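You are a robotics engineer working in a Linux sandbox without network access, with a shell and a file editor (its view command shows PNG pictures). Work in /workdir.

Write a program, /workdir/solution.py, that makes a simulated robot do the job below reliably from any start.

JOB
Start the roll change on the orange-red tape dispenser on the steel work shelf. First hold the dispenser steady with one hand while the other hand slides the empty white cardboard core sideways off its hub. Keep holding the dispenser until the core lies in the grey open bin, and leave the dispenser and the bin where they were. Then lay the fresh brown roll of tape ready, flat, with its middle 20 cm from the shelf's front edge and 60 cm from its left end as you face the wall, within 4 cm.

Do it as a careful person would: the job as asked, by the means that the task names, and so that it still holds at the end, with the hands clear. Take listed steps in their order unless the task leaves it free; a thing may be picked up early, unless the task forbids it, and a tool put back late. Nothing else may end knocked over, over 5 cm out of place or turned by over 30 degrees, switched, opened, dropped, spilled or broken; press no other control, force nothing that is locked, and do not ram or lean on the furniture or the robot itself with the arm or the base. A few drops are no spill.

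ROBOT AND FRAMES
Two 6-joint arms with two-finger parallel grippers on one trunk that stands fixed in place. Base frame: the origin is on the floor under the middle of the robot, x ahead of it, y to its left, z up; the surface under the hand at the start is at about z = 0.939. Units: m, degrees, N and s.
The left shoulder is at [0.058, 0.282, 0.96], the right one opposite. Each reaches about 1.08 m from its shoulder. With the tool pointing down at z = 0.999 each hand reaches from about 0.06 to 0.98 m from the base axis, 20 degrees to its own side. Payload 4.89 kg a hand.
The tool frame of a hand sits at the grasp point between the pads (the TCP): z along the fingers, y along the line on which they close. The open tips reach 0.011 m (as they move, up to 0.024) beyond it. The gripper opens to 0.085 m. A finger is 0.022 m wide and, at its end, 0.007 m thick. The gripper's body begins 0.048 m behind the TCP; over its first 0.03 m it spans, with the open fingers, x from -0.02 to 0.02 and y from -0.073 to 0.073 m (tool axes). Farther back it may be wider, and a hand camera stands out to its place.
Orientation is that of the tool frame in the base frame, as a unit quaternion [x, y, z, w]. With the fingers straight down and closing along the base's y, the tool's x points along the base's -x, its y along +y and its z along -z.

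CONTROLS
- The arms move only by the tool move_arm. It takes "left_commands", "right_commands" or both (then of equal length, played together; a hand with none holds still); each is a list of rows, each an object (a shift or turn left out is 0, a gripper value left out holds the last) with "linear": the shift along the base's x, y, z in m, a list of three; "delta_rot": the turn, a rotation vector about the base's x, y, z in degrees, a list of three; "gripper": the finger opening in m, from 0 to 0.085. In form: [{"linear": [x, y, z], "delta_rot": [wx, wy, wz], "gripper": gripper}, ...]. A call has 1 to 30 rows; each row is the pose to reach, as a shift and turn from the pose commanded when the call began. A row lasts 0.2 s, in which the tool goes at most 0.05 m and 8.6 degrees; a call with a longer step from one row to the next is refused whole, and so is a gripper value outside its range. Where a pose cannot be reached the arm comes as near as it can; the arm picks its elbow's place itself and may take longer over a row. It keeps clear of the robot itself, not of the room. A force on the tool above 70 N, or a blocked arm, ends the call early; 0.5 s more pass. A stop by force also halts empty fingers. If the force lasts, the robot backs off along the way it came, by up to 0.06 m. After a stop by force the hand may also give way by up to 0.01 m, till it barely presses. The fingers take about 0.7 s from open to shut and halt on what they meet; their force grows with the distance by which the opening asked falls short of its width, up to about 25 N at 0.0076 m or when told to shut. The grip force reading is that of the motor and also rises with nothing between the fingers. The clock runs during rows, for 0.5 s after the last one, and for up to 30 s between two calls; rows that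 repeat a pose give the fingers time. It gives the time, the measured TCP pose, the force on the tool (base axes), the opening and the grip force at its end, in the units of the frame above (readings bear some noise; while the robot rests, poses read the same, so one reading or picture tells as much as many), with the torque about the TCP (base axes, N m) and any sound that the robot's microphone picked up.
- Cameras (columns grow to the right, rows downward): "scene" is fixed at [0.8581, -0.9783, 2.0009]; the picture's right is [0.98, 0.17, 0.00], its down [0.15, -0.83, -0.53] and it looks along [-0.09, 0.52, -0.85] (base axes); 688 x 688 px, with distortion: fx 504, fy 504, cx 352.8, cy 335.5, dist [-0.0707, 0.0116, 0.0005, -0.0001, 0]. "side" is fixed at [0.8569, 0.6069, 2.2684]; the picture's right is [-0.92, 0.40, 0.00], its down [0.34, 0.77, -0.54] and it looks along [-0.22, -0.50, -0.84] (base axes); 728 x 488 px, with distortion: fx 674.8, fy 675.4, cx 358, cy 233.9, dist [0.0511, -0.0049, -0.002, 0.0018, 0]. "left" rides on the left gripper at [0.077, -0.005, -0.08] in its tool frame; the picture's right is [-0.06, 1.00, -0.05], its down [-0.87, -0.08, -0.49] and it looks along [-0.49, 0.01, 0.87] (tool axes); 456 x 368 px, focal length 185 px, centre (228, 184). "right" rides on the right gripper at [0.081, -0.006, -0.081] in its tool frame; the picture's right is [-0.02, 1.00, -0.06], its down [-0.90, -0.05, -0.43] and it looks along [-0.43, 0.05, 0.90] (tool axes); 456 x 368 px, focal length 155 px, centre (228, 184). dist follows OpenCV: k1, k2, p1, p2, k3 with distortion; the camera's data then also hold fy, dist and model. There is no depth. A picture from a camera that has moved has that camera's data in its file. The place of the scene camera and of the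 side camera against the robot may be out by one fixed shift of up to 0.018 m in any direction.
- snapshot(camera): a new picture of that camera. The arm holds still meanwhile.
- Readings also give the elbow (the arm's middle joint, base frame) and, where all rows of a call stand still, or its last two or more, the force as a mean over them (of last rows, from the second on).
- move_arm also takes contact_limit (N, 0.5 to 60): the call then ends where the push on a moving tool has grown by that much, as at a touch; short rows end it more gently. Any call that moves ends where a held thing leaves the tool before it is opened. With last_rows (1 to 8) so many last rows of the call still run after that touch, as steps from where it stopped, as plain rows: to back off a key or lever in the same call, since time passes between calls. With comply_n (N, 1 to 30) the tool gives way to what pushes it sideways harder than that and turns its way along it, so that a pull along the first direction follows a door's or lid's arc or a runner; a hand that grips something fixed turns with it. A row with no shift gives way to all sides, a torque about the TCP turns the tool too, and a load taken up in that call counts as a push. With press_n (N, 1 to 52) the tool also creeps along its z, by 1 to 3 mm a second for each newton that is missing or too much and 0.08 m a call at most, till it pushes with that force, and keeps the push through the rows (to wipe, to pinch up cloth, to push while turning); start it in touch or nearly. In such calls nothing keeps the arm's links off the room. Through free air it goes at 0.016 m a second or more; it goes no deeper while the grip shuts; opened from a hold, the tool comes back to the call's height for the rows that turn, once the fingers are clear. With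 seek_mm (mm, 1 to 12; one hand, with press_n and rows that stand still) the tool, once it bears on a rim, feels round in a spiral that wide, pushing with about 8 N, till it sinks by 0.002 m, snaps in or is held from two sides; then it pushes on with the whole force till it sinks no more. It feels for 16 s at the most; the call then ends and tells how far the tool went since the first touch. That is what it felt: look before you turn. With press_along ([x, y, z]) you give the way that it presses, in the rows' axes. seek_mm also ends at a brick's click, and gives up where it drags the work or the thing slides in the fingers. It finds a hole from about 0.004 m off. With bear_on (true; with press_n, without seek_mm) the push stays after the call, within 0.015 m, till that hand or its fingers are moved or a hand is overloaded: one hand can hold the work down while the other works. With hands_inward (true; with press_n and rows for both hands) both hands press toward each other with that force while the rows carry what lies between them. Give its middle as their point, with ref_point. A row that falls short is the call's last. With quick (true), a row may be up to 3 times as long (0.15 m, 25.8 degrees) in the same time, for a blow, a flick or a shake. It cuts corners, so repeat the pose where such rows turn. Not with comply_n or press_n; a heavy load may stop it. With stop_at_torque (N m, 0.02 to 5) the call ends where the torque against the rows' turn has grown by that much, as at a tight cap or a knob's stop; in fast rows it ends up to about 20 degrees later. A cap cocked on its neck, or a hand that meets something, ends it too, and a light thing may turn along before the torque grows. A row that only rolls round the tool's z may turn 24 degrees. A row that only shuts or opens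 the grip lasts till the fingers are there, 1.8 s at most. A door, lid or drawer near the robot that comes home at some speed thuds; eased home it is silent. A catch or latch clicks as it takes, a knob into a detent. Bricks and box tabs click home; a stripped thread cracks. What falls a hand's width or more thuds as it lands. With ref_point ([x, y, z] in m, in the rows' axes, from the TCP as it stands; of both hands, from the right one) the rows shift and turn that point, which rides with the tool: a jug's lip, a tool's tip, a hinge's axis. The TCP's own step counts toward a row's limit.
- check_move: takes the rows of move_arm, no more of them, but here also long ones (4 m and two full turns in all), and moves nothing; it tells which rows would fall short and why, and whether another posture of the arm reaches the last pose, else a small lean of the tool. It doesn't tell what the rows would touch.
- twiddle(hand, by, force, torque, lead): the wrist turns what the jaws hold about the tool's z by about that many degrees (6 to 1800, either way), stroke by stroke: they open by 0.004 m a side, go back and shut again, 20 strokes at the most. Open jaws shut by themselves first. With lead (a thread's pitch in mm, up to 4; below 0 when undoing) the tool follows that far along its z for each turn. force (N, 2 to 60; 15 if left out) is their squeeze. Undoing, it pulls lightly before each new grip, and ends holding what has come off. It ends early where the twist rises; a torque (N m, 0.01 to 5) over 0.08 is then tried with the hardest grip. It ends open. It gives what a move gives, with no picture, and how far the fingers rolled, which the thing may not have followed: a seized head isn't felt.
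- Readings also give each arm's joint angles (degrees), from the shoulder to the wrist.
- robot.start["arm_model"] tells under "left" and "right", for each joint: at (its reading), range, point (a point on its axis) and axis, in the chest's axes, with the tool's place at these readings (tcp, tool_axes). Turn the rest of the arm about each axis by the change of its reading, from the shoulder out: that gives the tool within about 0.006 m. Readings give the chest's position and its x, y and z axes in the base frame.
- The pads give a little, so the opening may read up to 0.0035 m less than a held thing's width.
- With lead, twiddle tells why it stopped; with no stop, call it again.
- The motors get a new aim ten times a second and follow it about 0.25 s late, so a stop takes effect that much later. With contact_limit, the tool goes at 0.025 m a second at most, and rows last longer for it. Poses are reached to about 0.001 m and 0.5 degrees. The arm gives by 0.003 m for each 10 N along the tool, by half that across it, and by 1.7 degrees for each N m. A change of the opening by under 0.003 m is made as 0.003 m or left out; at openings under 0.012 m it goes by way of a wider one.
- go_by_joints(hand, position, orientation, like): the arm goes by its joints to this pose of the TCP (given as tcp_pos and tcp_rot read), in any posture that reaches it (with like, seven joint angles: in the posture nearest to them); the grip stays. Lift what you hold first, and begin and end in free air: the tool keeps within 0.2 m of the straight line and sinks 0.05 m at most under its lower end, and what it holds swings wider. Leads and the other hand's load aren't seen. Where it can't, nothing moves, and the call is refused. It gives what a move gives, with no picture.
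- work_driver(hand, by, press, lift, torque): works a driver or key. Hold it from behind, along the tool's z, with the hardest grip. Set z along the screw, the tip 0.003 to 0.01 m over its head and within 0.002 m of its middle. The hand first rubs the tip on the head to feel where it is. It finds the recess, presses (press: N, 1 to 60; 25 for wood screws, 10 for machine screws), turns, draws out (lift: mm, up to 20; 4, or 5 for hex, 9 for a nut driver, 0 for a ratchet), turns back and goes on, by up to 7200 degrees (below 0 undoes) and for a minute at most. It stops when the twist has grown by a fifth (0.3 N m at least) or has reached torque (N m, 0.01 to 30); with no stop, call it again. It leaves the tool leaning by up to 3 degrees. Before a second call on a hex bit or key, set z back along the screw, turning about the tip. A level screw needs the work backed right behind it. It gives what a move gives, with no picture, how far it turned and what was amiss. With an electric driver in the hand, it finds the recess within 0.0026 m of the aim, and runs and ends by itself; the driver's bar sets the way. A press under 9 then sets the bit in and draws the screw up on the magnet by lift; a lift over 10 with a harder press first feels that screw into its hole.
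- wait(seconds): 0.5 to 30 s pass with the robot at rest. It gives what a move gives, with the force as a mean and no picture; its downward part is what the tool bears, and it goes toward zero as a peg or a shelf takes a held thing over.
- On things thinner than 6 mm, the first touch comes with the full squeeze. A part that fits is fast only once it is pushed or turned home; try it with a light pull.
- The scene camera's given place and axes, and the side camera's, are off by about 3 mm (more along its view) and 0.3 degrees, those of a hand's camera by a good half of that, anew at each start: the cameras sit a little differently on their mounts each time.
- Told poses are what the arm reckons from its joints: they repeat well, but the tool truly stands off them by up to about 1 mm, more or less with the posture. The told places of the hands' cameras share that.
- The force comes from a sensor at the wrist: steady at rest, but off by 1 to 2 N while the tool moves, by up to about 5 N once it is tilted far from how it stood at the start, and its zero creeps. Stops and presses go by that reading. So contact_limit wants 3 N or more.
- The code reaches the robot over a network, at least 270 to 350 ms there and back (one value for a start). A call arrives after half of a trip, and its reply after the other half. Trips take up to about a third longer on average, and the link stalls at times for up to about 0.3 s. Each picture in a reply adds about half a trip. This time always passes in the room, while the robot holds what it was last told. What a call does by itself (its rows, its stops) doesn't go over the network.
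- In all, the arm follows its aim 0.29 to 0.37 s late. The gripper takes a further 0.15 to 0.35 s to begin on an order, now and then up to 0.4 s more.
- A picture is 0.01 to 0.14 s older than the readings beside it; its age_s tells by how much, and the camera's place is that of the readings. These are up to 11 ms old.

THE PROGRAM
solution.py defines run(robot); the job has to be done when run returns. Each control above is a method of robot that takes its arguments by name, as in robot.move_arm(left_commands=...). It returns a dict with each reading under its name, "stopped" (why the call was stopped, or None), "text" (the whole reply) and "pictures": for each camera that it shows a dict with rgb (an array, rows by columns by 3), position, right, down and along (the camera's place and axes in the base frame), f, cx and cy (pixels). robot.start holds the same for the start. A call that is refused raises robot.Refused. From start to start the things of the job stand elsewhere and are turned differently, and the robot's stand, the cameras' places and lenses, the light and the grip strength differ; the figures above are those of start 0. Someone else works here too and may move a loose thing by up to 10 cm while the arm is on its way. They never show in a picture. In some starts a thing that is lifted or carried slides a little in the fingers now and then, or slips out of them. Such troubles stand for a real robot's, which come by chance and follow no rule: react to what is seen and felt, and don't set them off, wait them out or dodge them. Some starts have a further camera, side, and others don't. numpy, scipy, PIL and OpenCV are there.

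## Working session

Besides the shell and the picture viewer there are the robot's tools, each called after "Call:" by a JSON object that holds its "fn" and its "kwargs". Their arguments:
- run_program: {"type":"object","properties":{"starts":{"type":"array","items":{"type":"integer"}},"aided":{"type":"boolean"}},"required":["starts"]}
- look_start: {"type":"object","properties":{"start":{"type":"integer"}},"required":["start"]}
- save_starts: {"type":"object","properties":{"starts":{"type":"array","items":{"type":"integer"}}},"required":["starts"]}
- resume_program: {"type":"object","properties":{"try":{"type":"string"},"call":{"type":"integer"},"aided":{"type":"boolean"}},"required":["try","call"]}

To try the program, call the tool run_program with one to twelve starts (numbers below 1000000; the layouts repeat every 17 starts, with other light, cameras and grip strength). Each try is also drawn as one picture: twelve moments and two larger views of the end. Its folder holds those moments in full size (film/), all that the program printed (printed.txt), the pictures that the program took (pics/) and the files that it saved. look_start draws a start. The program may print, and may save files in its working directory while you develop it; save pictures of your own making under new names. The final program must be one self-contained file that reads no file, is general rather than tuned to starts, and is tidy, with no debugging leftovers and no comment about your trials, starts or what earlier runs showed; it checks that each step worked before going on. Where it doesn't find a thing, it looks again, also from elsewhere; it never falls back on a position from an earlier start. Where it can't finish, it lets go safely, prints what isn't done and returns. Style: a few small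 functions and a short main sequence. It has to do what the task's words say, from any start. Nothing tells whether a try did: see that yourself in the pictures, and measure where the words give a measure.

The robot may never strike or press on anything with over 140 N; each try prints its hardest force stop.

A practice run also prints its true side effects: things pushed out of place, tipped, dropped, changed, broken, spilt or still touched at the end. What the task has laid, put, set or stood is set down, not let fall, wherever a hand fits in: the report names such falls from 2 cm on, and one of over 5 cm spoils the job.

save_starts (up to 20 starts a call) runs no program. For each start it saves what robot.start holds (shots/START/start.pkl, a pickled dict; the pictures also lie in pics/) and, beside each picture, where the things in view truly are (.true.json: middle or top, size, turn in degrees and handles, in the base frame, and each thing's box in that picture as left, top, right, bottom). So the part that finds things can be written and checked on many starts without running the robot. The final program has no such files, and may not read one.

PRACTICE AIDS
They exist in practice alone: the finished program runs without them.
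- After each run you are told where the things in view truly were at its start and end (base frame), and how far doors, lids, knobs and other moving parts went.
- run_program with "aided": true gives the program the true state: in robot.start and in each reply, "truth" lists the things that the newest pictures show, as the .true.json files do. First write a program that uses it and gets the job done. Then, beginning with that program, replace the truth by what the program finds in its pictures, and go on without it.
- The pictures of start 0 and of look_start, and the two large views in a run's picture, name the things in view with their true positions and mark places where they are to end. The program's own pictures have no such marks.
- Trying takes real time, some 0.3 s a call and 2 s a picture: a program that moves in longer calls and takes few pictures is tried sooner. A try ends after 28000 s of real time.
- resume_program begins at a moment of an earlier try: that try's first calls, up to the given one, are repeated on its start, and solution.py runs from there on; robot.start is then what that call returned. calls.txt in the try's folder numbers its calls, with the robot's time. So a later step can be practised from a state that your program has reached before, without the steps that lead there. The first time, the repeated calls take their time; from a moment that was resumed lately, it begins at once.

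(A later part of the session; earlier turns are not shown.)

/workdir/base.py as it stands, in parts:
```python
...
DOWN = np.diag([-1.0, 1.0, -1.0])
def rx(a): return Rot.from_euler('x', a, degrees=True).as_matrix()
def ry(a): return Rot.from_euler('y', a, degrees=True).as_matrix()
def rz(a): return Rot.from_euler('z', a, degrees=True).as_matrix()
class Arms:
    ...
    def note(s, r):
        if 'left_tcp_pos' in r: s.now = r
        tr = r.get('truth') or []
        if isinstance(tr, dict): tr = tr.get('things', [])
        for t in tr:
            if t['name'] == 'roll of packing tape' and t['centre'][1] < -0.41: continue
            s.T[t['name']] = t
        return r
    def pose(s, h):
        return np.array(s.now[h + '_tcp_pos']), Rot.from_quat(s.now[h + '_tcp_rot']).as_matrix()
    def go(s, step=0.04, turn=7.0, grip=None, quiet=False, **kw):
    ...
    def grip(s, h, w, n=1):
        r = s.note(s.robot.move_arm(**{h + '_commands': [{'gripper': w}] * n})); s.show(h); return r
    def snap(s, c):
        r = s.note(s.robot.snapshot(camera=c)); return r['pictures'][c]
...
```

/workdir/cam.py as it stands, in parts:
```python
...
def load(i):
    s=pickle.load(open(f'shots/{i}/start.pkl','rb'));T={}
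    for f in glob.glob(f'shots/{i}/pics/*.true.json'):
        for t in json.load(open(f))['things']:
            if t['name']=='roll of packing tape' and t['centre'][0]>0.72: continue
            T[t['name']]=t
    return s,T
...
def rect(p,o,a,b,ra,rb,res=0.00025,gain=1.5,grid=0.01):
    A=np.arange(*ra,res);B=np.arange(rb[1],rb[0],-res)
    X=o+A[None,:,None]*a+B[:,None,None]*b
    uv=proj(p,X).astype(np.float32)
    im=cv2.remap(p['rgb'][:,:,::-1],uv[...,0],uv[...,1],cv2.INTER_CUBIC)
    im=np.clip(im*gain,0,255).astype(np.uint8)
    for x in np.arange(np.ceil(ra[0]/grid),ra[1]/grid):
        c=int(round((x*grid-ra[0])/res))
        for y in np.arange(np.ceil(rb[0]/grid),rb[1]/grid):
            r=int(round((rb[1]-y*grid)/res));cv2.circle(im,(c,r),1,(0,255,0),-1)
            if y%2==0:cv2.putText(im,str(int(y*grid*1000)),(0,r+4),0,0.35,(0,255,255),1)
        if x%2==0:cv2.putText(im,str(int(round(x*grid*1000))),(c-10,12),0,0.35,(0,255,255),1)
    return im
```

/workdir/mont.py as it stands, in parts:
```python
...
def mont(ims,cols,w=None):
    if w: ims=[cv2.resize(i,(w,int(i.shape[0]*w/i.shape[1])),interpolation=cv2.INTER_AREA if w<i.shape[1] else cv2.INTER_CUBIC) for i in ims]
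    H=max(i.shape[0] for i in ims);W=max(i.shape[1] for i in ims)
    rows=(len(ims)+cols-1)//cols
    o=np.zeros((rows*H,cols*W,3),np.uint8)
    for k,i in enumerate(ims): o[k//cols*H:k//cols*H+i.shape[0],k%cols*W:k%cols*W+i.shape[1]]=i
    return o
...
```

View /workdir/v/a.png

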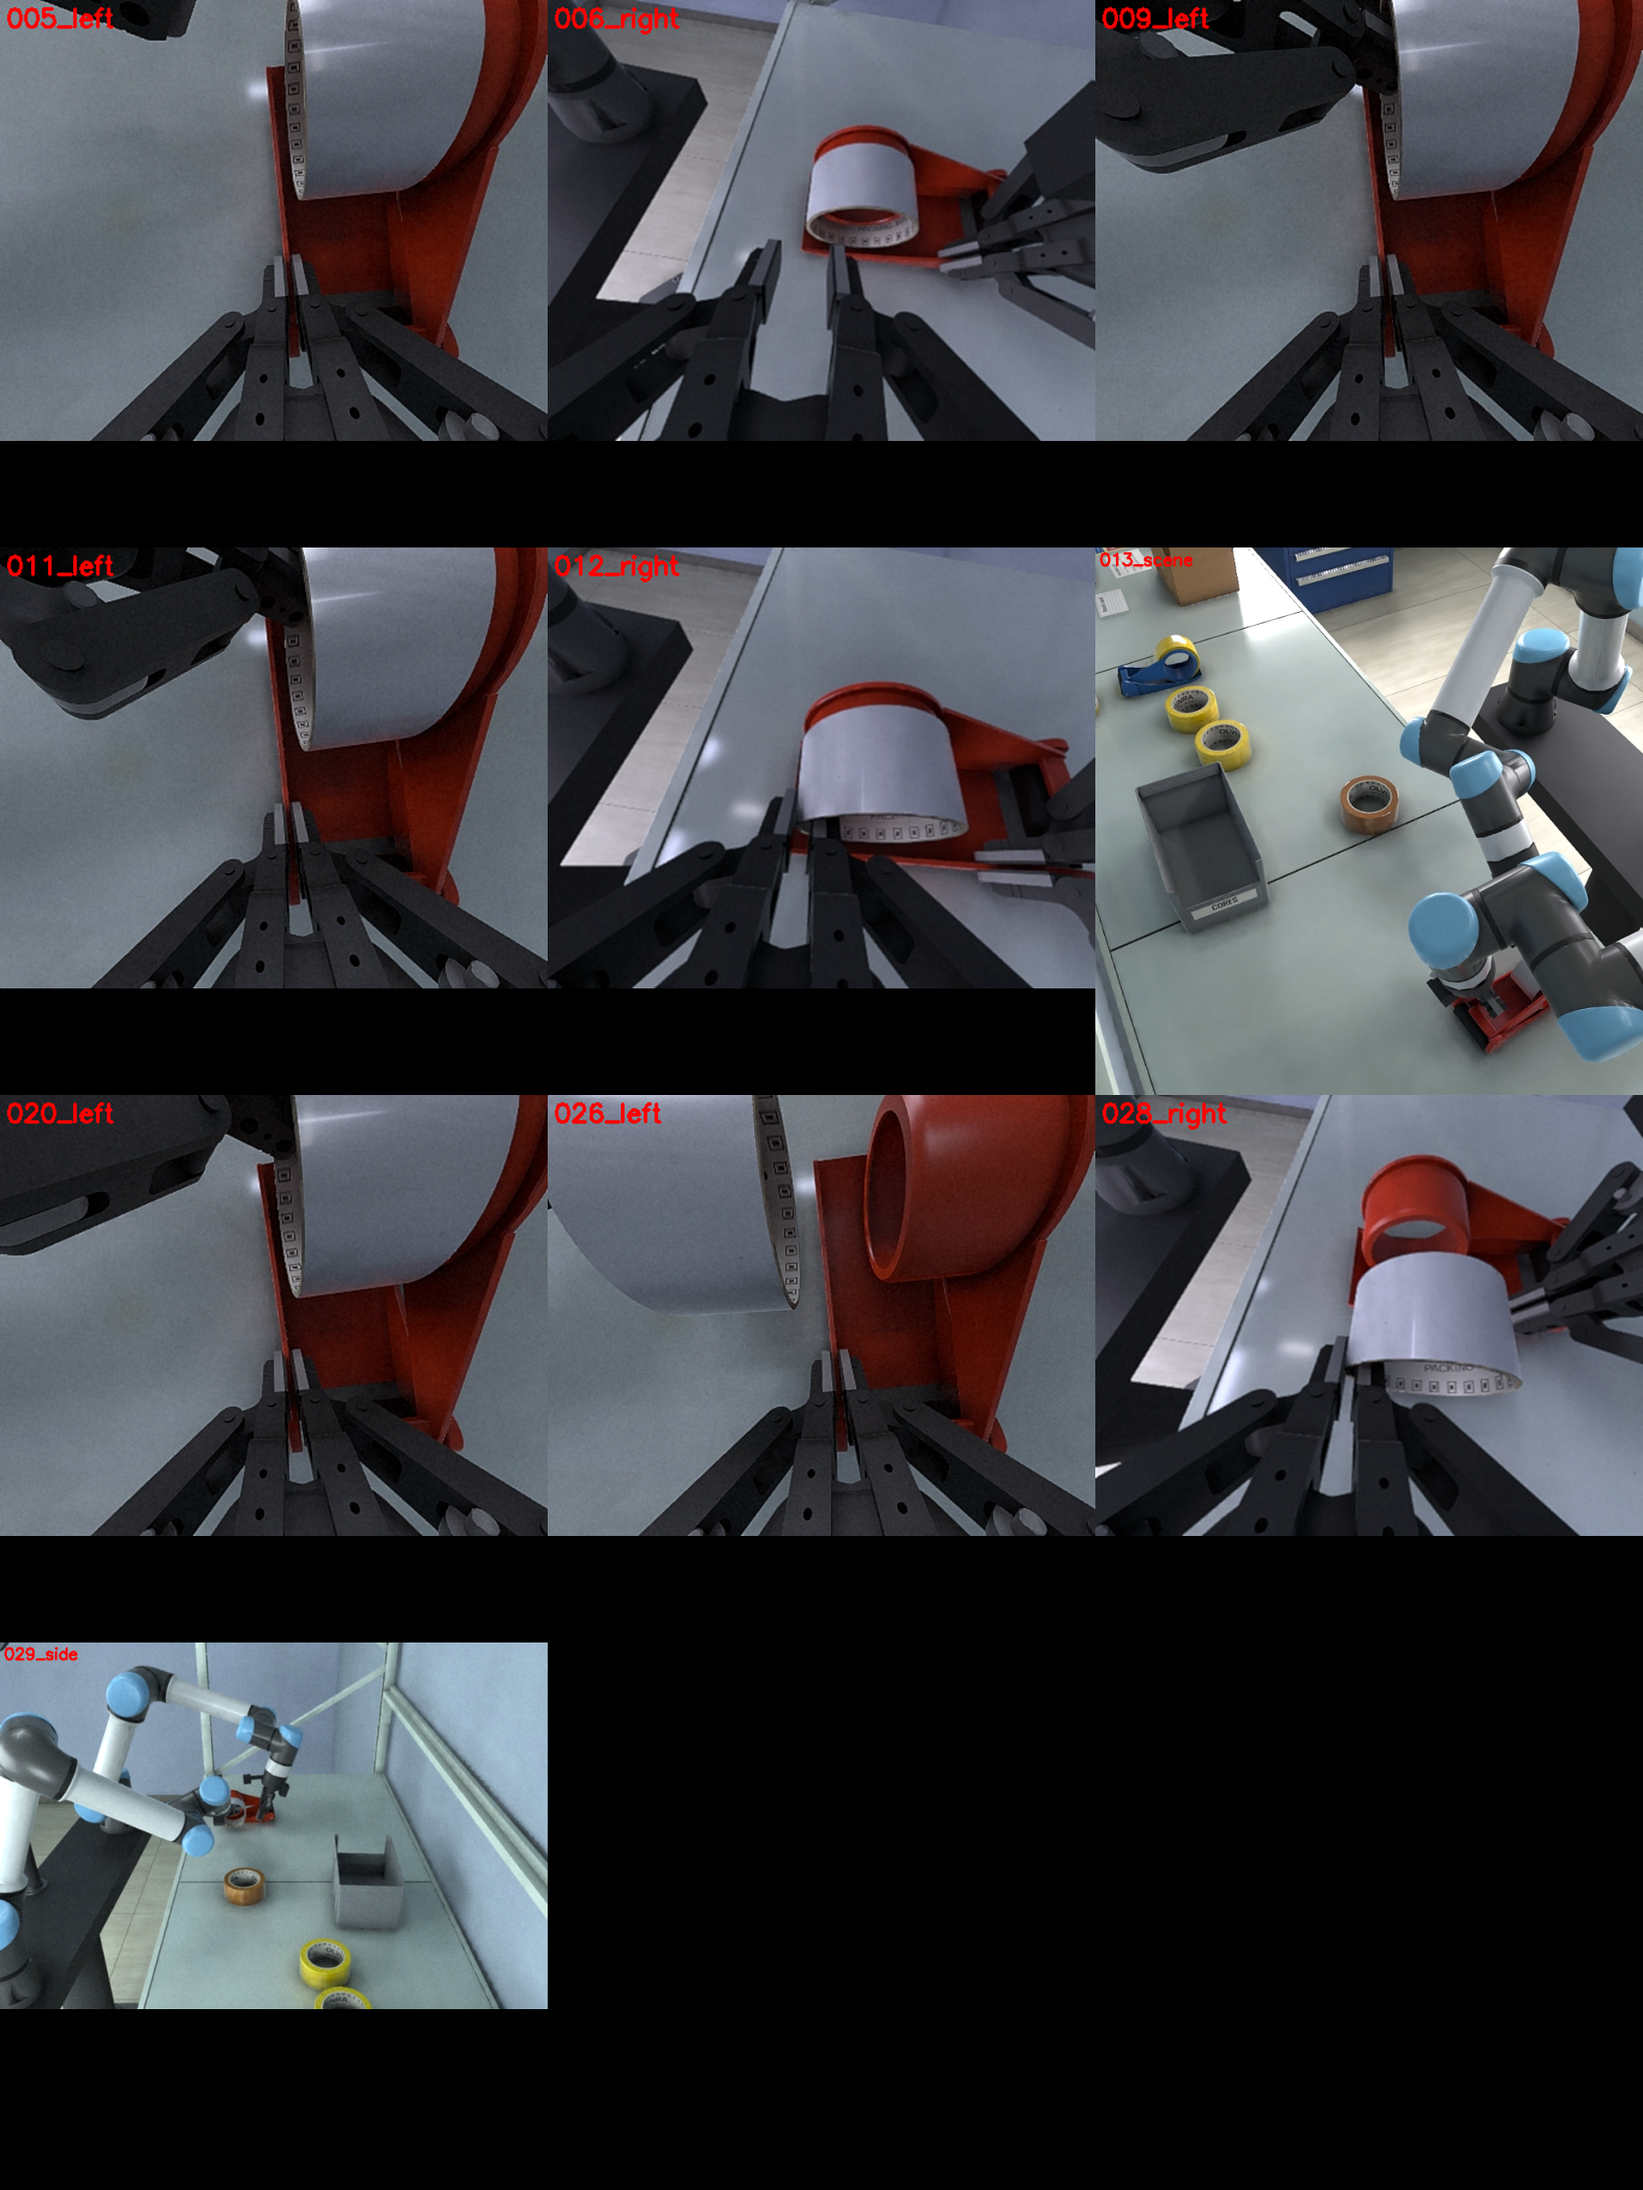

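```bash
cd /workdir; cat >> base.py <<'E'
import builtins
def print(*a):
    with open('log.txt', 'a') as f: builtins.print(*a, file=f)
E
cat > p2.py <<'E'
def run(robot):
    a = Arms(robot)
    D = a.T['tape dispenser']; o = np.array(D['centre']); o[2] = D['foot_top_z'][0]; F = rz(D['yaw'] + 90)
    W = lambda *q: o + F @ np.array(q)
    al = {-83: 50, -65: 50, -112: 60, -104: 42}[int(D['yaw'])]
    s, c = np.sin(np.radians(al)), np.cos(np.radians(al))
    vt = -0.008 - 0.011 * c; zt = 0.044 - 0.020 * c / s / 2
    RL = F @ ry(20) @ DOWN; pl = W(0.038, -0.038, 0.0105) - 0.024 * RL[:, 2]
    RR = F @ rx(al) @ rz(-90) @ DOWN; pr = W(-0.0825, vt, zt) - 0.024 * RR[:, 2]
    a.go(left=(pl - 0.08 * RL[:, 2], RL), right=(pr - 0.06 * RR[:, 2], RR), grip=0.026)
    a.go(left=(pl, RL), contact_limit=8)
    a.grip('left', 0)
    a.go(right=(pr, RR), contact_limit=8)
    z = {k: np.array(a.now[k]) for k in ('left_ft_force', 'right_ft_force', 'left_ft_torque', 'right_ft_torque')}
    def rep(t): print('##', t, *[np.round(F.T @ (a.now[k] - z[k]), 2) for k in z], a.now['left_grip_width'], a.now['right_grip_width'], np.round(F.T @ (a.pose('right')[0] - pr) * 1000, 1))
    def rel(d, n=2): a.note(robot.move_arm(right_commands=[dict(linear=(F @ d * (k + 1) / n).tolist()) for k in range(n)]))
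    a.grip('right', 0); rep('grip')
    rel(np.array([0.001, 0, 0.011]), 4); rep('lift')
    for k in range(9):
        rel(np.array([0, -0.004, 0])); rep(k)
E
cat base.py p2.py > solution.py
```

```text
(no output)
```

Call:
{"fn": "run_program", "kwargs": {"starts": [15,1,16,12], "aided": true}}

```text
start 15: the program ran to its end; ended at 30 s after 15 calls; force stops 0; side effects: dispenser right is still touched; dispenser right arm is still touched; core is still touched; picture: runs/004_start15/film.png
truly, at the start (base frame, m): tape dispenser middle [0.563, 0.241, 0.962], turned -83.0 degrees; empty tape core middle [0.519, 0.232, 0.982], turned 7.0 degrees; core bin top [0.905, -0.197, 0.942], turned 180.0 degrees; roll of packing tape middle [0.601, -0.188, 0.962], turned -86.0 degrees; front work shelf top [0.55, -0.418, 0.938], turned -87.0 degrees; right hub arm middle [0.537, 0.254, 0.983], turned to -0.0 degrees (shut 0.0, open 42.0); tape end middle [0.615, -0.238, 0.962], turned to 0.0 degrees (shut 0.0, open 110.0); tape end middle [0.634, -0.228, 0.962], turned to -0.0 degrees (shut 0.0, open 110.0); brown tape end middle [0.637, -0.151, 0.962], turned to 0.0 degrees (shut 0.0, open 110.0); tape end middle [0.649, -0.169, 0.962], turned to -0.0 degrees (shut 0.0, open 110.0); tape end middle [0.653, -0.19, 0.962], turned to -0.0 degrees (shut 0.0, open 110.0); right tape roller middle [0.645, 0.251, 0.954], turned to 0.0 degrees (shut 0.0, open 360.0); tape end middle [0.754, -0.432, 0.962], turned to 0.0 degrees (shut 0.0, open 110.0); tape end middle [0.749, -0.474, 0.962], turned to 0.0 degrees (shut 0.0, open 110.0); core bin middle [0.905, -0.197, 1.001], turned 180.0 degrees; tape end middle [0.76, -0.493, 0.962],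 turned to 0.0 degrees (shut 0.0, open 110.0)
truly, at the end (base frame, m): tape dispenser middle [0.557, 0.226, 0.964], turned -71.0 degrees; empty tape core middle [0.518, 0.207, 0.994], turned 18.0 degrees; core bin top [0.905, -0.197, 0.942], turned 180.0 degrees; roll of packing tape middle [0.601, -0.188, 0.962], turned -86.0 degrees; front work shelf top [0.55, -0.418, 0.938], turned -87.0 degrees; right tape roller middle [0.635, 0.254, 0.956], turned to -0.0 degrees (shut 0.0, open 360.0); right hub arm middle [0.53, 0.232, 0.993], turned to 4.0 degrees (shut 0.0, open 42.0); brown tape end middle [0.637, -0.151, 0.962], turned to 0.0 degrees (shut 0.0, open 110.0); tape end middle [0.649, -0.169, 0.962], turned to -0.0 degrees (shut 0.0, open 110.0); tape end middle [0.653, -0.19, 0.962], turned to -0.0 degrees (shut 0.0, open 110.0); tape end middle [0.634, -0.228, 0.962], turned to -0.0 degrees (shut 0.0, open 110.0); tape end middle [0.615, -0.238, 0.962], turned to 0.0 degrees (shut 0.0, open 110.0)
truly, parts that move: right hub arm turns from 0 (shut) to 42 (open) degrees: -0 at the start, -0 to 4.2 on the way, 4 at the end; tape end turns from 0 (shut) to 110 (open) degrees: 0 at the start, 0 to 0 on the way, 0 at the end; tape end turns from 0 (shut) to 110 (open) degrees: -0 at the start, -0 to -0 on the way, -0 at the end; brown tape end turns from 0 (shut) to 110 (open) degrees: 0 at the start, 0 to 0 on the way, 0 at the end; tape end turns from 0 (shut) to 110 (open) degrees: -0 at the start, -0 to -0 on the way, -0 at the end; tape end turns from 0 (shut) to 110 (open) degrees: -0 at the start, -0 to -0 on the way, -0 at the end; right tape roller turns from 0 (shut) to 360 (open) degrees: 0 at the start, 0 to 0 on the way, -0 at the end;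 tape end turns from 0 (shut) to 110 (open) degrees: 0 at the start, 0 to 0 on the way, 0 at the end

start 1: the program ran to its end; ended at 28 s after 15 calls; force stops 0; side effects: dispenser right is still touched; core is still touched; picture: runs/004_start1/film.png
truly, at the start (base frame, m): tape dispenser middle [0.581, 0.29, 0.963], turned -65.0 degrees; empty tape core middle [0.542, 0.267, 0.983], turned 25.0 degrees; core bin top [0.95, -0.033, 0.943], turned -103.0 degrees; roll of packing tape middle [0.533, -0.089, 0.963], turned -113.0 degrees; front work shelf top [0.587, -0.359, 0.939], turned -83.0 degrees; right hub arm middle [0.552, 0.294, 0.984], turned to -0.0 degrees (shut 0.0, open 42.0); right tape roller middle [0.656, 0.325, 0.955], turned to 0.0 degrees (shut 0.0, open 360.0)
truly, at the end (base frame, m): tape dispenser middle [0.581, 0.29, 0.964], turned -65.0 degrees; empty tape core middle [0.56, 0.235, 0.993], turned 25.0 degrees; roll of packing tape middle [0.533, -0.089, 0.963], turned -113.0 degrees; front work shelf top [0.587, -0.359, 0.939], turned -83.0 degrees; right tape roller middle [0.656, 0.324, 0.955], turned to 0.3 degrees (shut 0.0, open 360.0); right hub arm middle [0.552, 0.294, 0.985], turned to -0.0 degrees (shut 0.0, open 42.0); core bin middle [0.95, -0.033, 1.002], turned -103.0 degrees
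truly, parts that move: right hub arm turns from 0 (shut) to 42 (open) degrees: -0 at the start, -0 to 4 on the way, -0 at the end; right tape roller turns from 0 (shut) to 360 (open) degrees: 0 at the start, 0 to 0.3 on the way, 0.3 at the end

start 16: the program ran to its end; ended at 34 s after 15 calls; force stops 0; side effects: dispenser right is still touched; dispenser right arm is still touched; core is still touched; picture: runs/004_start16/film.png
truly, at the start (base frame, m): tape dispenser middle [0.622, 0.12, 0.963], turned -112.0 degrees; empty tape core middle [0.578, 0.133, 0.983], turned -22.0 degrees; roll of packing tape middle [0.558, -0.307, 0.963], turned -104.0 degrees; front work shelf top [0.48, -0.523, 0.939], turned -96.0 degrees; right hub arm middle [0.605, 0.145, 0.984], turned to -0.0 degrees (shut 0.0, open 42.0); right tape roller middle [0.698, 0.089, 0.955], turned to 0.0 degrees (shut 0.0, open 360.0); tape end middle [0.608, -0.697, 0.963], turned to 0.0 degrees (shut 0.0, open 110.0); core bin middle [0.903, -0.365, 1.001], turned -144.0 degrees; roll of packing tape middle [0.648, -0.731, 0.963], turned 104.0 degrees
truly, at the end (base frame, m): tape dispenser middle [0.611, 0.109, 0.966], turned -101.0 degrees; empty tape core middle [0.567, 0.113, 0.994], turned -11.0 degrees; roll of packing tape middle [0.558, -0.307, 0.963], turned -104.0 degrees; front work shelf top [0.48, -0.523, 0.939], turned -96.0 degrees; right tape roller middle [0.692, 0.094, 0.958], turned to -0.0 degrees (shut 0.0, open 360.0); right hub arm middle [0.589, 0.128, 0.993], turned to 3.1 degrees (shut 0.0, open 42.0)
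truly, parts that move: right hub arm turns from 0 (shut) to 42 (open) degrees: -0 at the start, -0 to 3.9 on the way, 3.1 at the end; right tape roller turns from 0 (shut) to 360 (open) degrees: 0 at the start, 0 to 0 on the way, -0 at the end; tape end turns from 0 (shut) to 110 (open) degrees: 0 at the start, 0 to 0 on the way, 0 at the end

start 12: the program ran to its end; ended at 29 s after 15 calls; force stops 0; side effects: dispenser right is still touched; core is still touched; picture: runs/004_start12/film.png
truly, at the start (base frame, m): tape dispenser middle [0.62, 0.215, 0.97], turned -104.0 degrees; empty tape core middle [0.575, 0.222, 0.99], turned -14.0 degrees; core bin top [0.793, -0.081, 0.95], turned 80.0 degrees; roll of packing tape middle [0.531, -0.119, 0.97], turned -88.0 degrees; front work shelf top [0.496, -0.431, 0.946], turned -94.0 degrees; tape end middle [0.577, -0.144, 0.97], turned to -0.0 degrees (shut 0.0, open 110.0); brown tape end middle [0.569, -0.083, 0.97], turned to 0.0 degrees (shut 0.0, open 110.0); tape end middle [0.583, -0.123, 0.97], turned to -0.0 degrees (shut 0.0, open 110.0); right hub arm middle [0.6, 0.236, 0.991], turned to -0.0 degrees (shut 0.0, open 42.0); core bin middle [0.793, -0.081, 1.009], turned 80.0 degrees; right tape roller middle [0.7, 0.195, 0.962], turned to 0.0 degrees (shut 0.0, open 360.0)
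truly, at the end (base frame, m): tape dispenser middle [0.621, 0.215, 0.971], turned -104.0 degrees; empty tape core middle [0.568, 0.185, 0.999], turned -10.0 degrees; core bin top [0.793, -0.081, 0.95], turned 80.0 degrees; roll of packing tape middle [0.531, -0.119, 0.97], turned -88.0 degrees; front work shelf top [0.496, -0.431, 0.946], turned -94.0 degrees; right tape roller middle [0.7, 0.194, 0.962], turned to -0.0 degrees (shut 0.0, open 360.0); right hub arm middle [0.601, 0.236, 0.992], turned to -0.0 degrees (shut 0.0, open 42.0); brown tape end middle [0.569, -0.083, 0.97], turned to 0.0 degrees (shut 0.0, open 110.0); core bin middle [0.793, -0.081, 1.009], turned 80.0 degrees; tape end middle [0.583, -0.123, 0.97], turned to -0.0 degrees (shut 0.0, open 110.0); tape end middle [0.577, -0.144, 0.97], turned to -0.0 degrees (shut 0.0, open 110.0)
truly, parts that move: tape end turns from 0 (shut) to 110 (open) degrees: -0 at the start, -0 to -0 on the way, -0 at the end; brown tape end turns from 0 (shut) to 110 (open) degrees: 0 at the start, 0 to 0 on the way, 0 at the end; tape end turns from 0 (shut) to 110 (open) degrees: -0 at the start, -0 to -0 on the way, -0 at the end; right hub arm turns from 0 (shut) to 42 (open) degrees: -0 at the start, -0 to 4.2 on the way, -0 at the end; right tape roller turns from 0 (shut) to 360 (open) degrees: 0 at the start, 0 to 0 on the way, -0 at the end
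```

```bash
cd /workdir; for d in runs/00[4-7]*; do echo $d; sed -n 5p $d/log.txt; grep '##' $d/log.txt | tr -s ' '; done
```

```text
runs/004_start1
right t 12.4 [0.5202, 0.2245, 0.9899] err [-0.0002 -0.0003 -0.0001] F [-3.1, -1.8, 2.3] w 0.0264 0.1 q [30.8, 36.5, 0.0, 78.9, 122.3, 40.3, 98.8] None
## grip [-3.04 0.1 0.1 ] [ 2.95 -0.05 0. ] [0.04 0.01 0.02] [ 0.01 -0.1 -0.02] 0.004 0.008 [ 0.7 -0.4 0.1]
## lift [-3.69 0.62 0.5 ] [ 4.08 -0.25 -1.5 ] [0.03 0.01 0. ] [ 0.04 0. -0.09] 0.004 0.0076 [ 1.3 -0.2 10.8]
## 0 [-1.6 -2.01 0.3 ] [ 2.52 2.57 -1.4 ] [0.04 0.1 0.28] [ 0.06 0.04 -0.01] 0.0044 0.008 [ 1.2 -3.3 10.8]
## 1 [-0.84 -3.69 -0.4 ] [ 1.62 4.65 -1.1 ] [0.06 0.11 0.42] [0.05 0.03 0.09] 0.0044 0.008 [ 1.1 -6.4 10.2]
## 2 [-0.85 -4.9 -0.5 ] [ 1.1 5.44 -1. ] [0.08 0.06 0.54] [0.06 0.02 0.04] 0.0052 0.008 [ 0.4 -9.8 10.8]
## 3 [ 0.87 -5.7 -0.6 ] [-0.58 6.34 -0.9 ] [0.09 0.06 0.58] [0.07 0.03 0.12] 0.0056 0.008 [ 0.5 -13.4 10.5]
## 4 [ 0.75 -6.2 -0.6 ] [-0.99 6.64 0. ] [0.06 0.07 0.63] [ 0.1 -0.08 0.1 ] 0.0064 0.008 [ 0. -17.3 10.9]
## 5 [ 0.67 -6.6 -0.3 ] [-0.16 7.47 -0.2 ] [0.04 0.07 0.67] [ 0.14 -0.04 0.18] 0.0068 0.008 [ -0.4 -20.5 11.5]
## 6 [ 2.3 -7.36 -0.5 ] [-2.19 8.08 0.3 ] [0.03 0.04 0.69] [ 0.16 -0.03 0.25] 0.0076 0.008 [ 0.1 -24.7 11.7]
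## 7 [ 0.89 0.02 -0.1 ] [-0.51 0.57 -0.8 ] [ 0.04 0.06 -0.02] [-0.01 0. -0.06] 0.004 0.0052 [ 0.6 -31.6 11.5]
## 8 [ 1. -0.46 -0.4 ] [ 0.04 0.31 -0.6 ] [ 0.06 0.06 -0.03] [ 0.02 0.04 -0.01] 0.004 0.0052 [ 1.3 -36.1 11.2]
runs/004_start12
right t 13.2 [0.5327, 0.2042, 0.9967] err [ 0.0005  0.0005 -0.    ] F [-1.4, -0.3, 1.4] w 0.0265 0.1 q [35.1, 29.4, 0.0, 92.9, 156.6, 64.2, 147.4] None
## grip [-2.67 0.37 0.4 ] [4.03 0.8 1.3 ] [-0.05 0.02 -0.03] [-0.03 -0.2 0.15] 0.0039 0.0075 [1.8 0.5 0.6]
## lift [-3.32 0.1 0.5 ] [ 4.29 0.56 -1.1 ] [-0.07 -0.04 -0.09] [-0.03 0.14 0.14] 0.0039 0.0075 [ 2.2 0.8 10.1]
## 0 [-3.74 -3.2 0. ] [ 3.98 4.29 -1.1 ] [-0.01 -0.05 0.32] [0.01 0.02 0.12] 0.0039 0.0075 [ 1.8 -2.8 10.1]
## 1 [-2.48 -6.18 -0.1 ] [ 2.72 7.27 -0.8 ] [ 0.07 -0.01 0.61] [-0.03 0. 0.13] 0.0044 0.0075 [ 1.4 -5.8 10.6]
## 2 [-1.85 -8.29 -0.7 ] [ 2.65 9.63 -0.6 ] [0.09 0.06 0.89] [-0.02 0.06 0.23] 0.0044 0.0075 [ 1.1 -8.7 10.7]
## 3 [ -2.41 -11.42 -0.4 ] [ 2.19 13.12 -0.1 ] [0.07 0.01 1.2 ] [ 0.04 -0.02 0.32] 0.0047 0.0075 [ 0.9 -12.3 10.8]
## 4 [ -1.8 -13.85 -0.4 ] [ 2. 15.13 -0.2 ] [0.13 0.03 1.37] [ 0.2 -0.02 0.48] 0.0047 0.0075 [ 0.6 -15.2 10.9]
## 5 [ -1.59 -15.96 -0.4 ] [ 2.07 16.9 0.5 ] [0.14 0.11 1.54] [ 0.22 -0.04 0.54] 0.0052 0.0075 [ 0.3 -18.5 11.5]
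## 6 [ 2.57 2.5 -0.2 ] [-2.04 -0.51 -2.6 ] [-0.21 -0.05 -0.03] [0.14 0.08 0.08] 0.0039 0.006 [ 0.4 -24.1 9.2]
## 7 [-0.12 0.49 0. ] [0.44 0.73 0.3 ] [-0.06 -0.06 -0.03] [-0.16 0.07 0.02] 0.0039 0.006 [ 0.9 -31.7 10.6]
## 8 [-0.17 0.27 0.2 ] [0.46 0.63 0.4 ] [-0.02 -0.08 -0.04] [-0.15 0.09 0.04] 0.0039 0.006 [ 0.9 -35.5 10.7]
runs/004_start15
right t 13.1 [0.4856, 0.1985, 0.9885] err [ 0.0004  0.0008 -0.0005] F [-2.2, 0.0, 2.0] w 0.0258 0.0 q [31.6, 28.9, 0.0, 97.7, 153.1, 45.7, 125.5] None
## grip [-2.98 0.37 0.3 ] [3.22 0.01 0.6 ] [-0.03 -0.02 0.03] [ 0.01 -0.12 0.04] 0.0042 0.008 [ 1.6 0.6 -0.5]
## lift [-3.7 0.25 1.1 ] [ 3.67 0.36 -1.3 ] [-0.06 -0.04 0.05] [ 0.01 0.02 -0.06] 0.0042 0.008 [ 2.2 0.5 10.4]
## 0 [-3.59 -2.18 0.4 ] [ 3.38 3.72 -1. ] [-0.07 -0.09 0.37] [-0.04 0.07 0.07] 0.0042 0.008 [ 1.8 -2.9 10.5]
## 1 [-3.64 -4.19 0.3 ] [ 3.34 5.84 -0.7 ] [ 0. -0.07 0.57] [-0.07 0.05 0.08] 0.0046 0.008 [ 1. -5.5 10.4]
## 2 [-2.94 -5.89 0.2 ] [ 2.72 7.42 -0.6 ] [-0.02 -0.04 0.8 ] [0. 0.04 0.13] 0.0049 0.008 [ 0.8 -9.2 10. ]
## 3 [-0.85 -7.75 0.2 ] [ 0.64 9.29 -0.3 ] [0.02 0.03 0.89] [-0.01 0.04 0.14] 0.0053 0.008 [ 0.8 -12.8 10.6]
## 4 [-0.83 -8.36 0.2 ] [0.87 9.57 0.4 ] [0. 0.01 0.97] [0.04 0.03 0.2 ] 0.0061 0.0084 [ 0.3 -16.5 10.4]
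## 5 [-0.17 -9.55 0. ] [-0.33 10.42 -0.2 ] [0. 0.02 1. ] [ 0.2 -0. 0.23] 0.0065 0.0084 [ 0.3 -19.9 11.3]
## 6 [ -0.19 -10.56 0.1 ] [-0.11 12.2 0.3 ] [-0.06 0.02 1.07] [0.18 0.01 0.38] 0.0068 0.0084 [ 0.2 -23. 10.8]
## 7 [ -1. -11.46 0.2 ] [ 0.78 12.9 0.6 ] [-0.07 0.04 1.1 ] [ 0.23 -0.04 0.43] 0.0076 0.0084 [ -0.3 -26.8 11.2]
## 8 [ -0.59 -12.22 0.2 ] [-0.03 13.71 0.9 ] [-0.07 -0.02 1.14] [ 0.27 -0.04 0.49] 0.008 0.0087 [ -0.3 -31. 11.5]
runs/004_start16
right t 13.7 [0.5329, 0.1193, 0.9889] err [ 0.0002  0.0002 -0.0003] F [1.9, 1.3, 0.5] w 0.0263 0.1 q [26.4, 27.9, 0.0, 113.1, 193.5, 55.0, 156.3] None
## grip [-3.05 0.6 0.9 ] [ 3.33 -0.49 0. ] [ 0.04 -0.05 0.01] [-0.03 0.14 -0.07] 0.0041 0.0078 [ 0.5 -0. -0.1]
## lift [-2.92 0.01 1. ] [ 2.45 0.34 -0.6 ] [ 0.06 -0.07 0.01] [-0.01 0.18 -0.05] 0.0041 0.0081 [ 1.9 -0.1 10.5]
## 0 [-1.68 -2.51 0.3 ] [ 0.81 3.35 -0.1 ] [ 0.04 -0.11 0.3 ] [-0.02 0.19 -0.01] 0.0041 0.0081 [ 1.7 -2.7 10.3]
## 1 [-1.38 -4.33 2. ] [ 0.93 4.91 -0.4 ] [0.05 0.06 0.58] [0. 0.23 0.05] 0.0044 0.0081 [ 1. -6.1 10.6]
## 2 [-1.41 -6.39 0.4 ] [ 1.01 7.64 -0.1 ] [ 0.1 -0.16 0.79] [-0.04 0.28 0.21] 0.0048 0.0081 [ 0.7 -9.4 10.2]
## 3 [-2.18 -8.22 2.2 ] [ 0.82 9.71 -0.5 ] [ 0.14 -0.13 0.98] [0.02 0.31 0.21] 0.0052 0.0081 [ 0.2 -13.1 10.2]
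## 4 [-1.21 -9.55 1.1 ] [-0.58 10.77 -0.2 ] [ 0.18 -0.33 1.1 ] [-0.05 0.34 0.27] 0.0056 0.0081 [ 0.2 -16.7 9.8]
## 5 [ 0.43 -10.4 0.1 ] [-1.84 11.23 -0.1 ] [ 0.21 -0.26 1.17] [-0.01 0.27 0.33] 0.0059 0.0081 [ 0.3 -20.9 10. ]
## 6 [ -0.65 -10.94 0.1 ] [-1.68 12.16 -0.1 ] [ 0.2 -0.33 1.23] [-0.02 0.26 0.31] 0.0067 0.0081 [ -0.3 -24.3 10.4]
## 7 [ -0.42 -11.5 1.2 ] [-1.51 13.09 -0.3 ] [ 0.13 -0.25 1.29] [0.06 0.31 0.39] 0.007 0.0085 [ -0.2 -27.6 10.5]
## 8 [ -0.14 -12.46 1.1 ] [-2.3 13.96 -0.1 ] [ 0.13 -0.24 1.33] [0.09 0.23 0.44] 0.0078 0.0085 [ -0.6 -31.2 9.9]
```

Call:
{"fn": "save_starts", "kwargs": {"starts": [17,18,19,20,21,22,23,24,25,26,27,28,29,30,31,32,33,5000,77777,912345]}}

```text
shots/17: start.pkl, pics/000_scene.true.json, pics/000_right.true.json, pics/000_left.true.json, pics/000_side.true.json
shots/18: start.pkl, pics/000_scene.true.json, pics/000_right.true.json, pics/000_left.true.json, pics/000_side.true.json
shots/19: start.pkl, pics/000_scene.true.json, pics/000_right.true.json, pics/000_left.true.json, pics/000_side.true.json
shots/20: start.pkl, pics/000_scene.true.json, pics/000_right.true.json, pics/000_left.true.json, pics/000_side.true.json
shots/21: start.pkl, pics/000_scene.true.json, pics/000_right.true.json, pics/000_left.true.json, pics/000_side.true.json
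shots/22: start.pkl, pics/000_scene.true.json, pics/000_right.true.json, pics/000_left.true.json, pics/000_side.true.json
shots/23: start.pkl, pics/000_scene.true.json, pics/000_right.true.json, pics/000_left.true.json, pics/000_side.true.json
shots/24: start.pkl, pics/000_scene.true.json, pics/000_right.true.json, pics/000_left.true.json, pics/000_side.true.json
shots/25: start.pkl, pics/000_scene.true.json, pics/000_right.true.json, pics/000_left.true.json, pics/000_side.true.json
shots/26: start.pkl, pics/000_scene.true.json, pics/000_right.true.json, pics/000_left.true.json, pics/000_side.true.json
shots/27: start.pkl, pics/000_scene.true.json, pics/000_right.true.json, pics/000_left.true.json, pics/000_side.true.json
shots/28: start.pkl, pics/000_scene.true.json, pics/000_right.true.json, pics/000_left.true.json, pics/000_side.true.json
shots/29: start.pkl, pics/000_scene.true.json, pics/000_right.true.json, pics/000_left.true.json, pics/000_side.true.json
shots/30: start.pkl, pics/000_scene.true.json, pics/000_right.true.json, pics/000_left.true.json, pics/000_side.true.json
shots/31: start.pkl, pics/000_scene.true.json, pics/000_right.true.json, pics/000_left.true.json, pics/000_side.true.json
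shots/32: start.pkl, pics/000_scene.true.json, pics/000_right.true.json, pics/000_left.true.json, pics/000_side.true.json
shots/33: start.pkl, pics/000_scene.true.json, pics/000_right.true.json, pics/000_left.true.json, pics/000_side.true.json
shots/5000: start.pkl, pics/000_scene.true.json, pics/000_right.true.json, pics/000_left.true.json, pics/000_side.true.json
shots/77777: start.pkl, pics/000_scene.true.json, pics/000_right.true.json, pics/000_left.true.json, pics/000_side.true.json
shots/912345: start.pkl, pics/000_scene.true.json, pics/000_right.true.json, pics/000_left.true.json, pics/000_side.true.json
```

```bash
cd /workdir; python3 -c "
from cam import *;from mont import *;from base import Rot
import os
for i in list(range(17,34))+[5000,77777,912345]:
    s,T=load(i);print(i,i%17,list(s['pictures'])[3:],T['empty tape core']['size'],T['tape dispenser']['centre'],T['tape dispenser']['yaw'],T['front work shelf']['size'],T.get('core bin',{}).get('top'),T.get('core bin',{}).get('yaw'), np.round(s['pictures']['left']['position']-s['left_tcp_pos'],3),np.round(s['pictures']['right']['position']-s['right_tcp_pos'],3))
ims=[]
for i,c,h in [(3,'scene','right'),(5,'scene','left'),(11,'scene','right')]:
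    s,T=load(i);ims.append(rect(s['pictures'][c],np.array(s[h+'_tcp_pos']),np.array([-1.,0,0]),np.array([0,0,1.]),(-.1,.13),(-.03,.25),res=0.0005,gain=2))
cv2.imwrite('v/a.png',mont(ims,3))"
```

```text
17 0 ['side'] [0.082, 0.082, 0.048] [0.577, 0.274, 0.963] -88.0 [1.12, 0.24] [0.917, 0.027, 0.943] 38.0 [-0.076 -0.001  0.084] [-0.078  0.004  0.088]
18 1 ['side'] [0.082, 0.082, 0.048] [0.581, 0.29, 0.963] -65.0 [1.12, 0.24] [0.95, -0.033, 0.943] -103.0 [-0.074  0.002  0.084] [-0.079  0.005  0.084]
19 2 ['side'] [0.082, 0.082, 0.048] [0.598, 0.252, 0.973] -84.0 [1.12, 0.24] [0.985, -0.174, 0.953] 133.0 [-0.076  0.002  0.082] [-0.076  0.005  0.083]
20 3 ['side'] [0.082, 0.082, 0.048] [0.602, 0.344, 0.955] -84.0 [1.12, 0.24] [0.925, -0.128, 0.935] 83.0 [-0.073  0.002  0.08 ] [-0.074 -0.005  0.083]
21 4 ['side'] [0.082, 0.082, 0.048] [0.619, 0.224, 0.957] -77.0 [1.12, 0.24] None -150.0 [-0.075 -0.004  0.08 ] [-0.079 -0.006  0.086]
22 5 ['side'] [0.082, 0.082, 0.048] [0.602, 0.267, 0.959] -84.0 [1.12, 0.24] [0.963, -0.294, 0.939] -44.0 [-0.075 -0.006  0.084] [-0.079  0.003  0.088]
23 6 ['side'] [0.082, 0.082, 0.048] [0.576, 0.241, 0.973] -90.0 [1.12, 0.24] [0.988, -0.227, 0.953] 148.0 [-0.077 -0.006  0.085] [-0.079  0.004  0.083]
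24 7 ['side'] [0.082, 0.082, 0.048] [0.595, 0.254, 0.969] -72.0 [1.12, 0.24] [0.931, -0.154, 0.949] -64.0 [-0.082  0.     0.081] [-0.083 -0.006  0.084]
25 8 ['side'] [0.082, 0.082, 0.048] [0.586, 0.288, 0.972] -103.0 [1.12, 0.24] None None [-0.077 -0.003  0.084] [-0.079 -0.006  0.083]
26 9 ['side'] [0.082, 0.082, 0.048] [0.589, 0.227, 0.968] -79.0 [1.12, 0.24] [0.994, -0.259, 0.948] -23.0 [-0.082  0.001  0.083] [-0.081  0.003  0.082]
27 10 ['side'] [0.082, 0.082, 0.048] [0.559, 0.234, 0.956] -75.0 [1.12, 0.24] None -53.0 [-0.076 -0.003  0.08 ] [-0.077 -0.005  0.085]
28 11 ['side'] [0.082, 0.082, 0.048] [0.607, 0.193, 0.961] -90.0 [1.12, 0.24] [0.821, -0.246, 0.941] -173.0 [-0.078  0.001  0.082] [-0.079 -0.001  0.086]
29 12 ['side'] [0.082, 0.082, 0.048] [0.62, 0.215, 0.97] -104.0 [1.12, 0.24] None 80.0 [-0.081 -0.003  0.08 ] [-0.074  0.     0.083]
30 13 ['side'] [0.082, 0.082, 0.048] [0.569, 0.272, 0.959] -102.0 [1.12, 0.24] [0.892, -0.146, 0.939] -177.0 [-0.084  0.003  0.083] [-0.083 -0.003  0.086]
31 14 ['side'] [0.082, 0.082, 0.048] [0.586, 0.197, 0.964] -84.0 [1.12, 0.24] [0.842, -0.106, 0.944] -177.0 [-0.079  0.003  0.085] [-0.076 -0.005  0.085]
32 15 ['side'] [0.082, 0.082, 0.048] [0.563, 0.242, 0.962] -83.0 [1.12, 0.24] None 180.0 [-0.081 -0.001  0.083] [-0.08   0.005  0.082]
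33 16 ['side'] [0.082, 0.082, 0.048] [0.622, 0.12, 0.963] -112.0 [1.12, 0.24] None -144.0 [-0.08   0.003  0.083] [-0.079  0.003  0.087]
5000 2 ['side'] [0.082, 0.082, 0.048] [0.598, 0.252, 0.973] -84.0 [1.12, 0.24] [0.985, -0.174, 0.953] 133.0 [-0.081 -0.003  0.08 ] [-0.077 -0.006  0.081]
77777 2 ['side'] [0.082, 0.082, 0.048] [0.598, 0.252, 0.973] -84.0 [1.12, 0.24] None None [-0.076 -0.003  0.08 ] [-0.081  0.003  0.087]
912345 6 ['side'] [0.082, 0.082, 0.048] [0.576, 0.241, 0.973] -90.0 [1.12, 0.24] [0.988, -0.227, 0.953] 148.0 [-0.08   0.001  0.082] [-0.078 -0.002  0.082]
```

View /workdir/v/a.png

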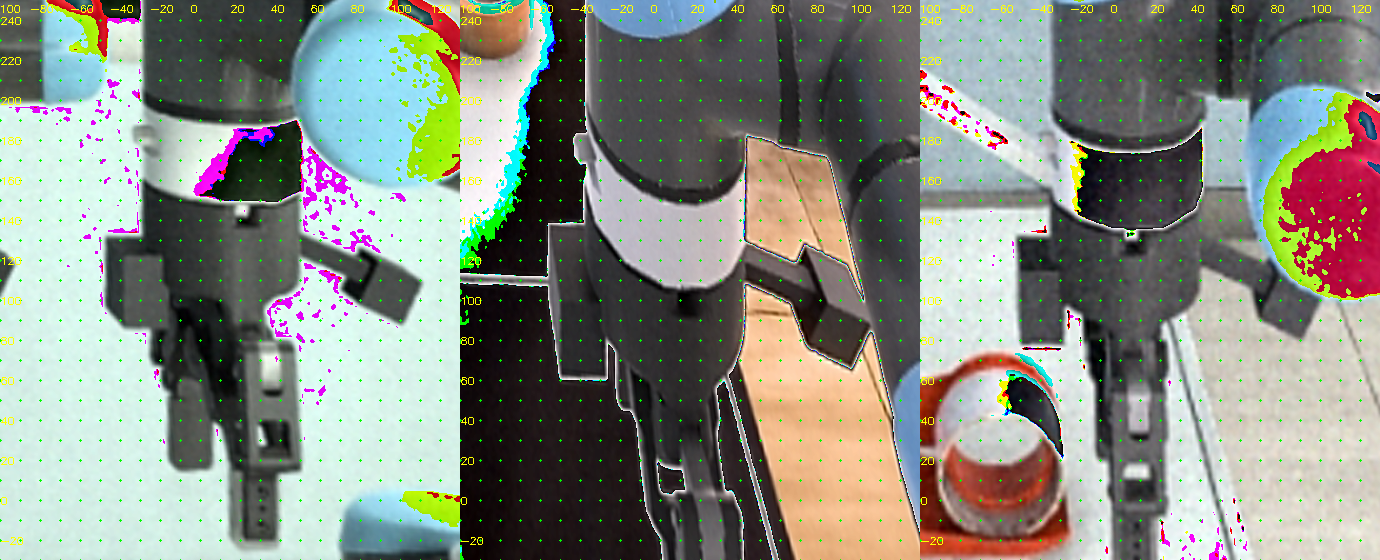

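```bash
cd /workdir; sed -i 's/im=np.clip(im\*gain/im=np.clip(im*float(gain)/' cam.py; cat > p2.py <<'E'
def run(robot):
    a = Arms(robot)
    D = a.T['tape dispenser']; o = np.array(D['centre']); o[2] = D['foot_top_z'][0]; F = rz(D['yaw'] + 90)
    W = lambda *q: o + F @ np.array(q)
    al, spin = {-83: (40, -90), -112: (40, 90)}[int(D['yaw'])]
    B = a.T['core bin']; b = np.array(B.get('top', B.get('centre'))); b[2] = o[2]
    a.go(right=(b + [-0.15, 0, 0.25], ry(-10) @ DOWN)); a.snap('right')
    a.go(right=(b + [-0.06, 0, 0.19], DOWN)); a.snap('right')
    a.go(right=(W(-0.045, -0.25, 0.25), DOWN))
    RL = F @ ry(22) @ DOWN; pl = W(0.030, 0, 0.006) - 0.011 * RL[:, 2]
    RR = F @ rx(al) @ rz(spin) @ DOWN; pr = W(-0.045, -0.006, 0.042)
    a.go(left=(pl + [0, 0, 0.08], RL), right=(pr + F @ [0, -0.1, 0.06], RR))
    a.go(left=(pl, RL), contact_limit=5); a.snap('right')
    a.go(left=(a.pose('left')[0] + [0, 0, 0.006], RL))
    a.grip('left', 0);  a.snap('right'); a.snap('left')
    a.go(right=(pr + F @ [0, -0.015, 0.04], RR));  a.snap('right')
    a.go(right=(pr, RR), contact_limit=10);  a.snap('right')
    z = {k: np.array(a.now[k]) for k in ('left_ft_force', 'right_ft_force', 'left_ft_torque', 'right_ft_torque')}
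    def rep(t): print('##', t, *[np.round(F.T @ (a.now[k] - z[k]), 1) for k in z], a.now['left_grip_width'], a.now['right_grip_width'], np.round(F.T @ (a.pose('right')[0] - pr) * 1000, 1), a.now['stopped'], [v for k, v in a.now.items() if 'sound' in k or 'hear' in k])
    def rel(d, n=2): a.note(robot.move_arm(right_commands=[dict(linear=(F @ d * (k + 1) / n).tolist()) for k in range(n)]))
    a.grip('right', 0); rep('grip')
    rel(np.array([0.001, 0, 0.011]), 4); rep('lift')
    for k in range(8):
        rel(np.array([0, -0.004, 0])); rep(k)
    rel(np.array([0, -0.04, 0])); rep('out'); a.snap('right'); a.snap('left')
E
cat base.py p2.py > solution.py
```

```text
(no output)
```

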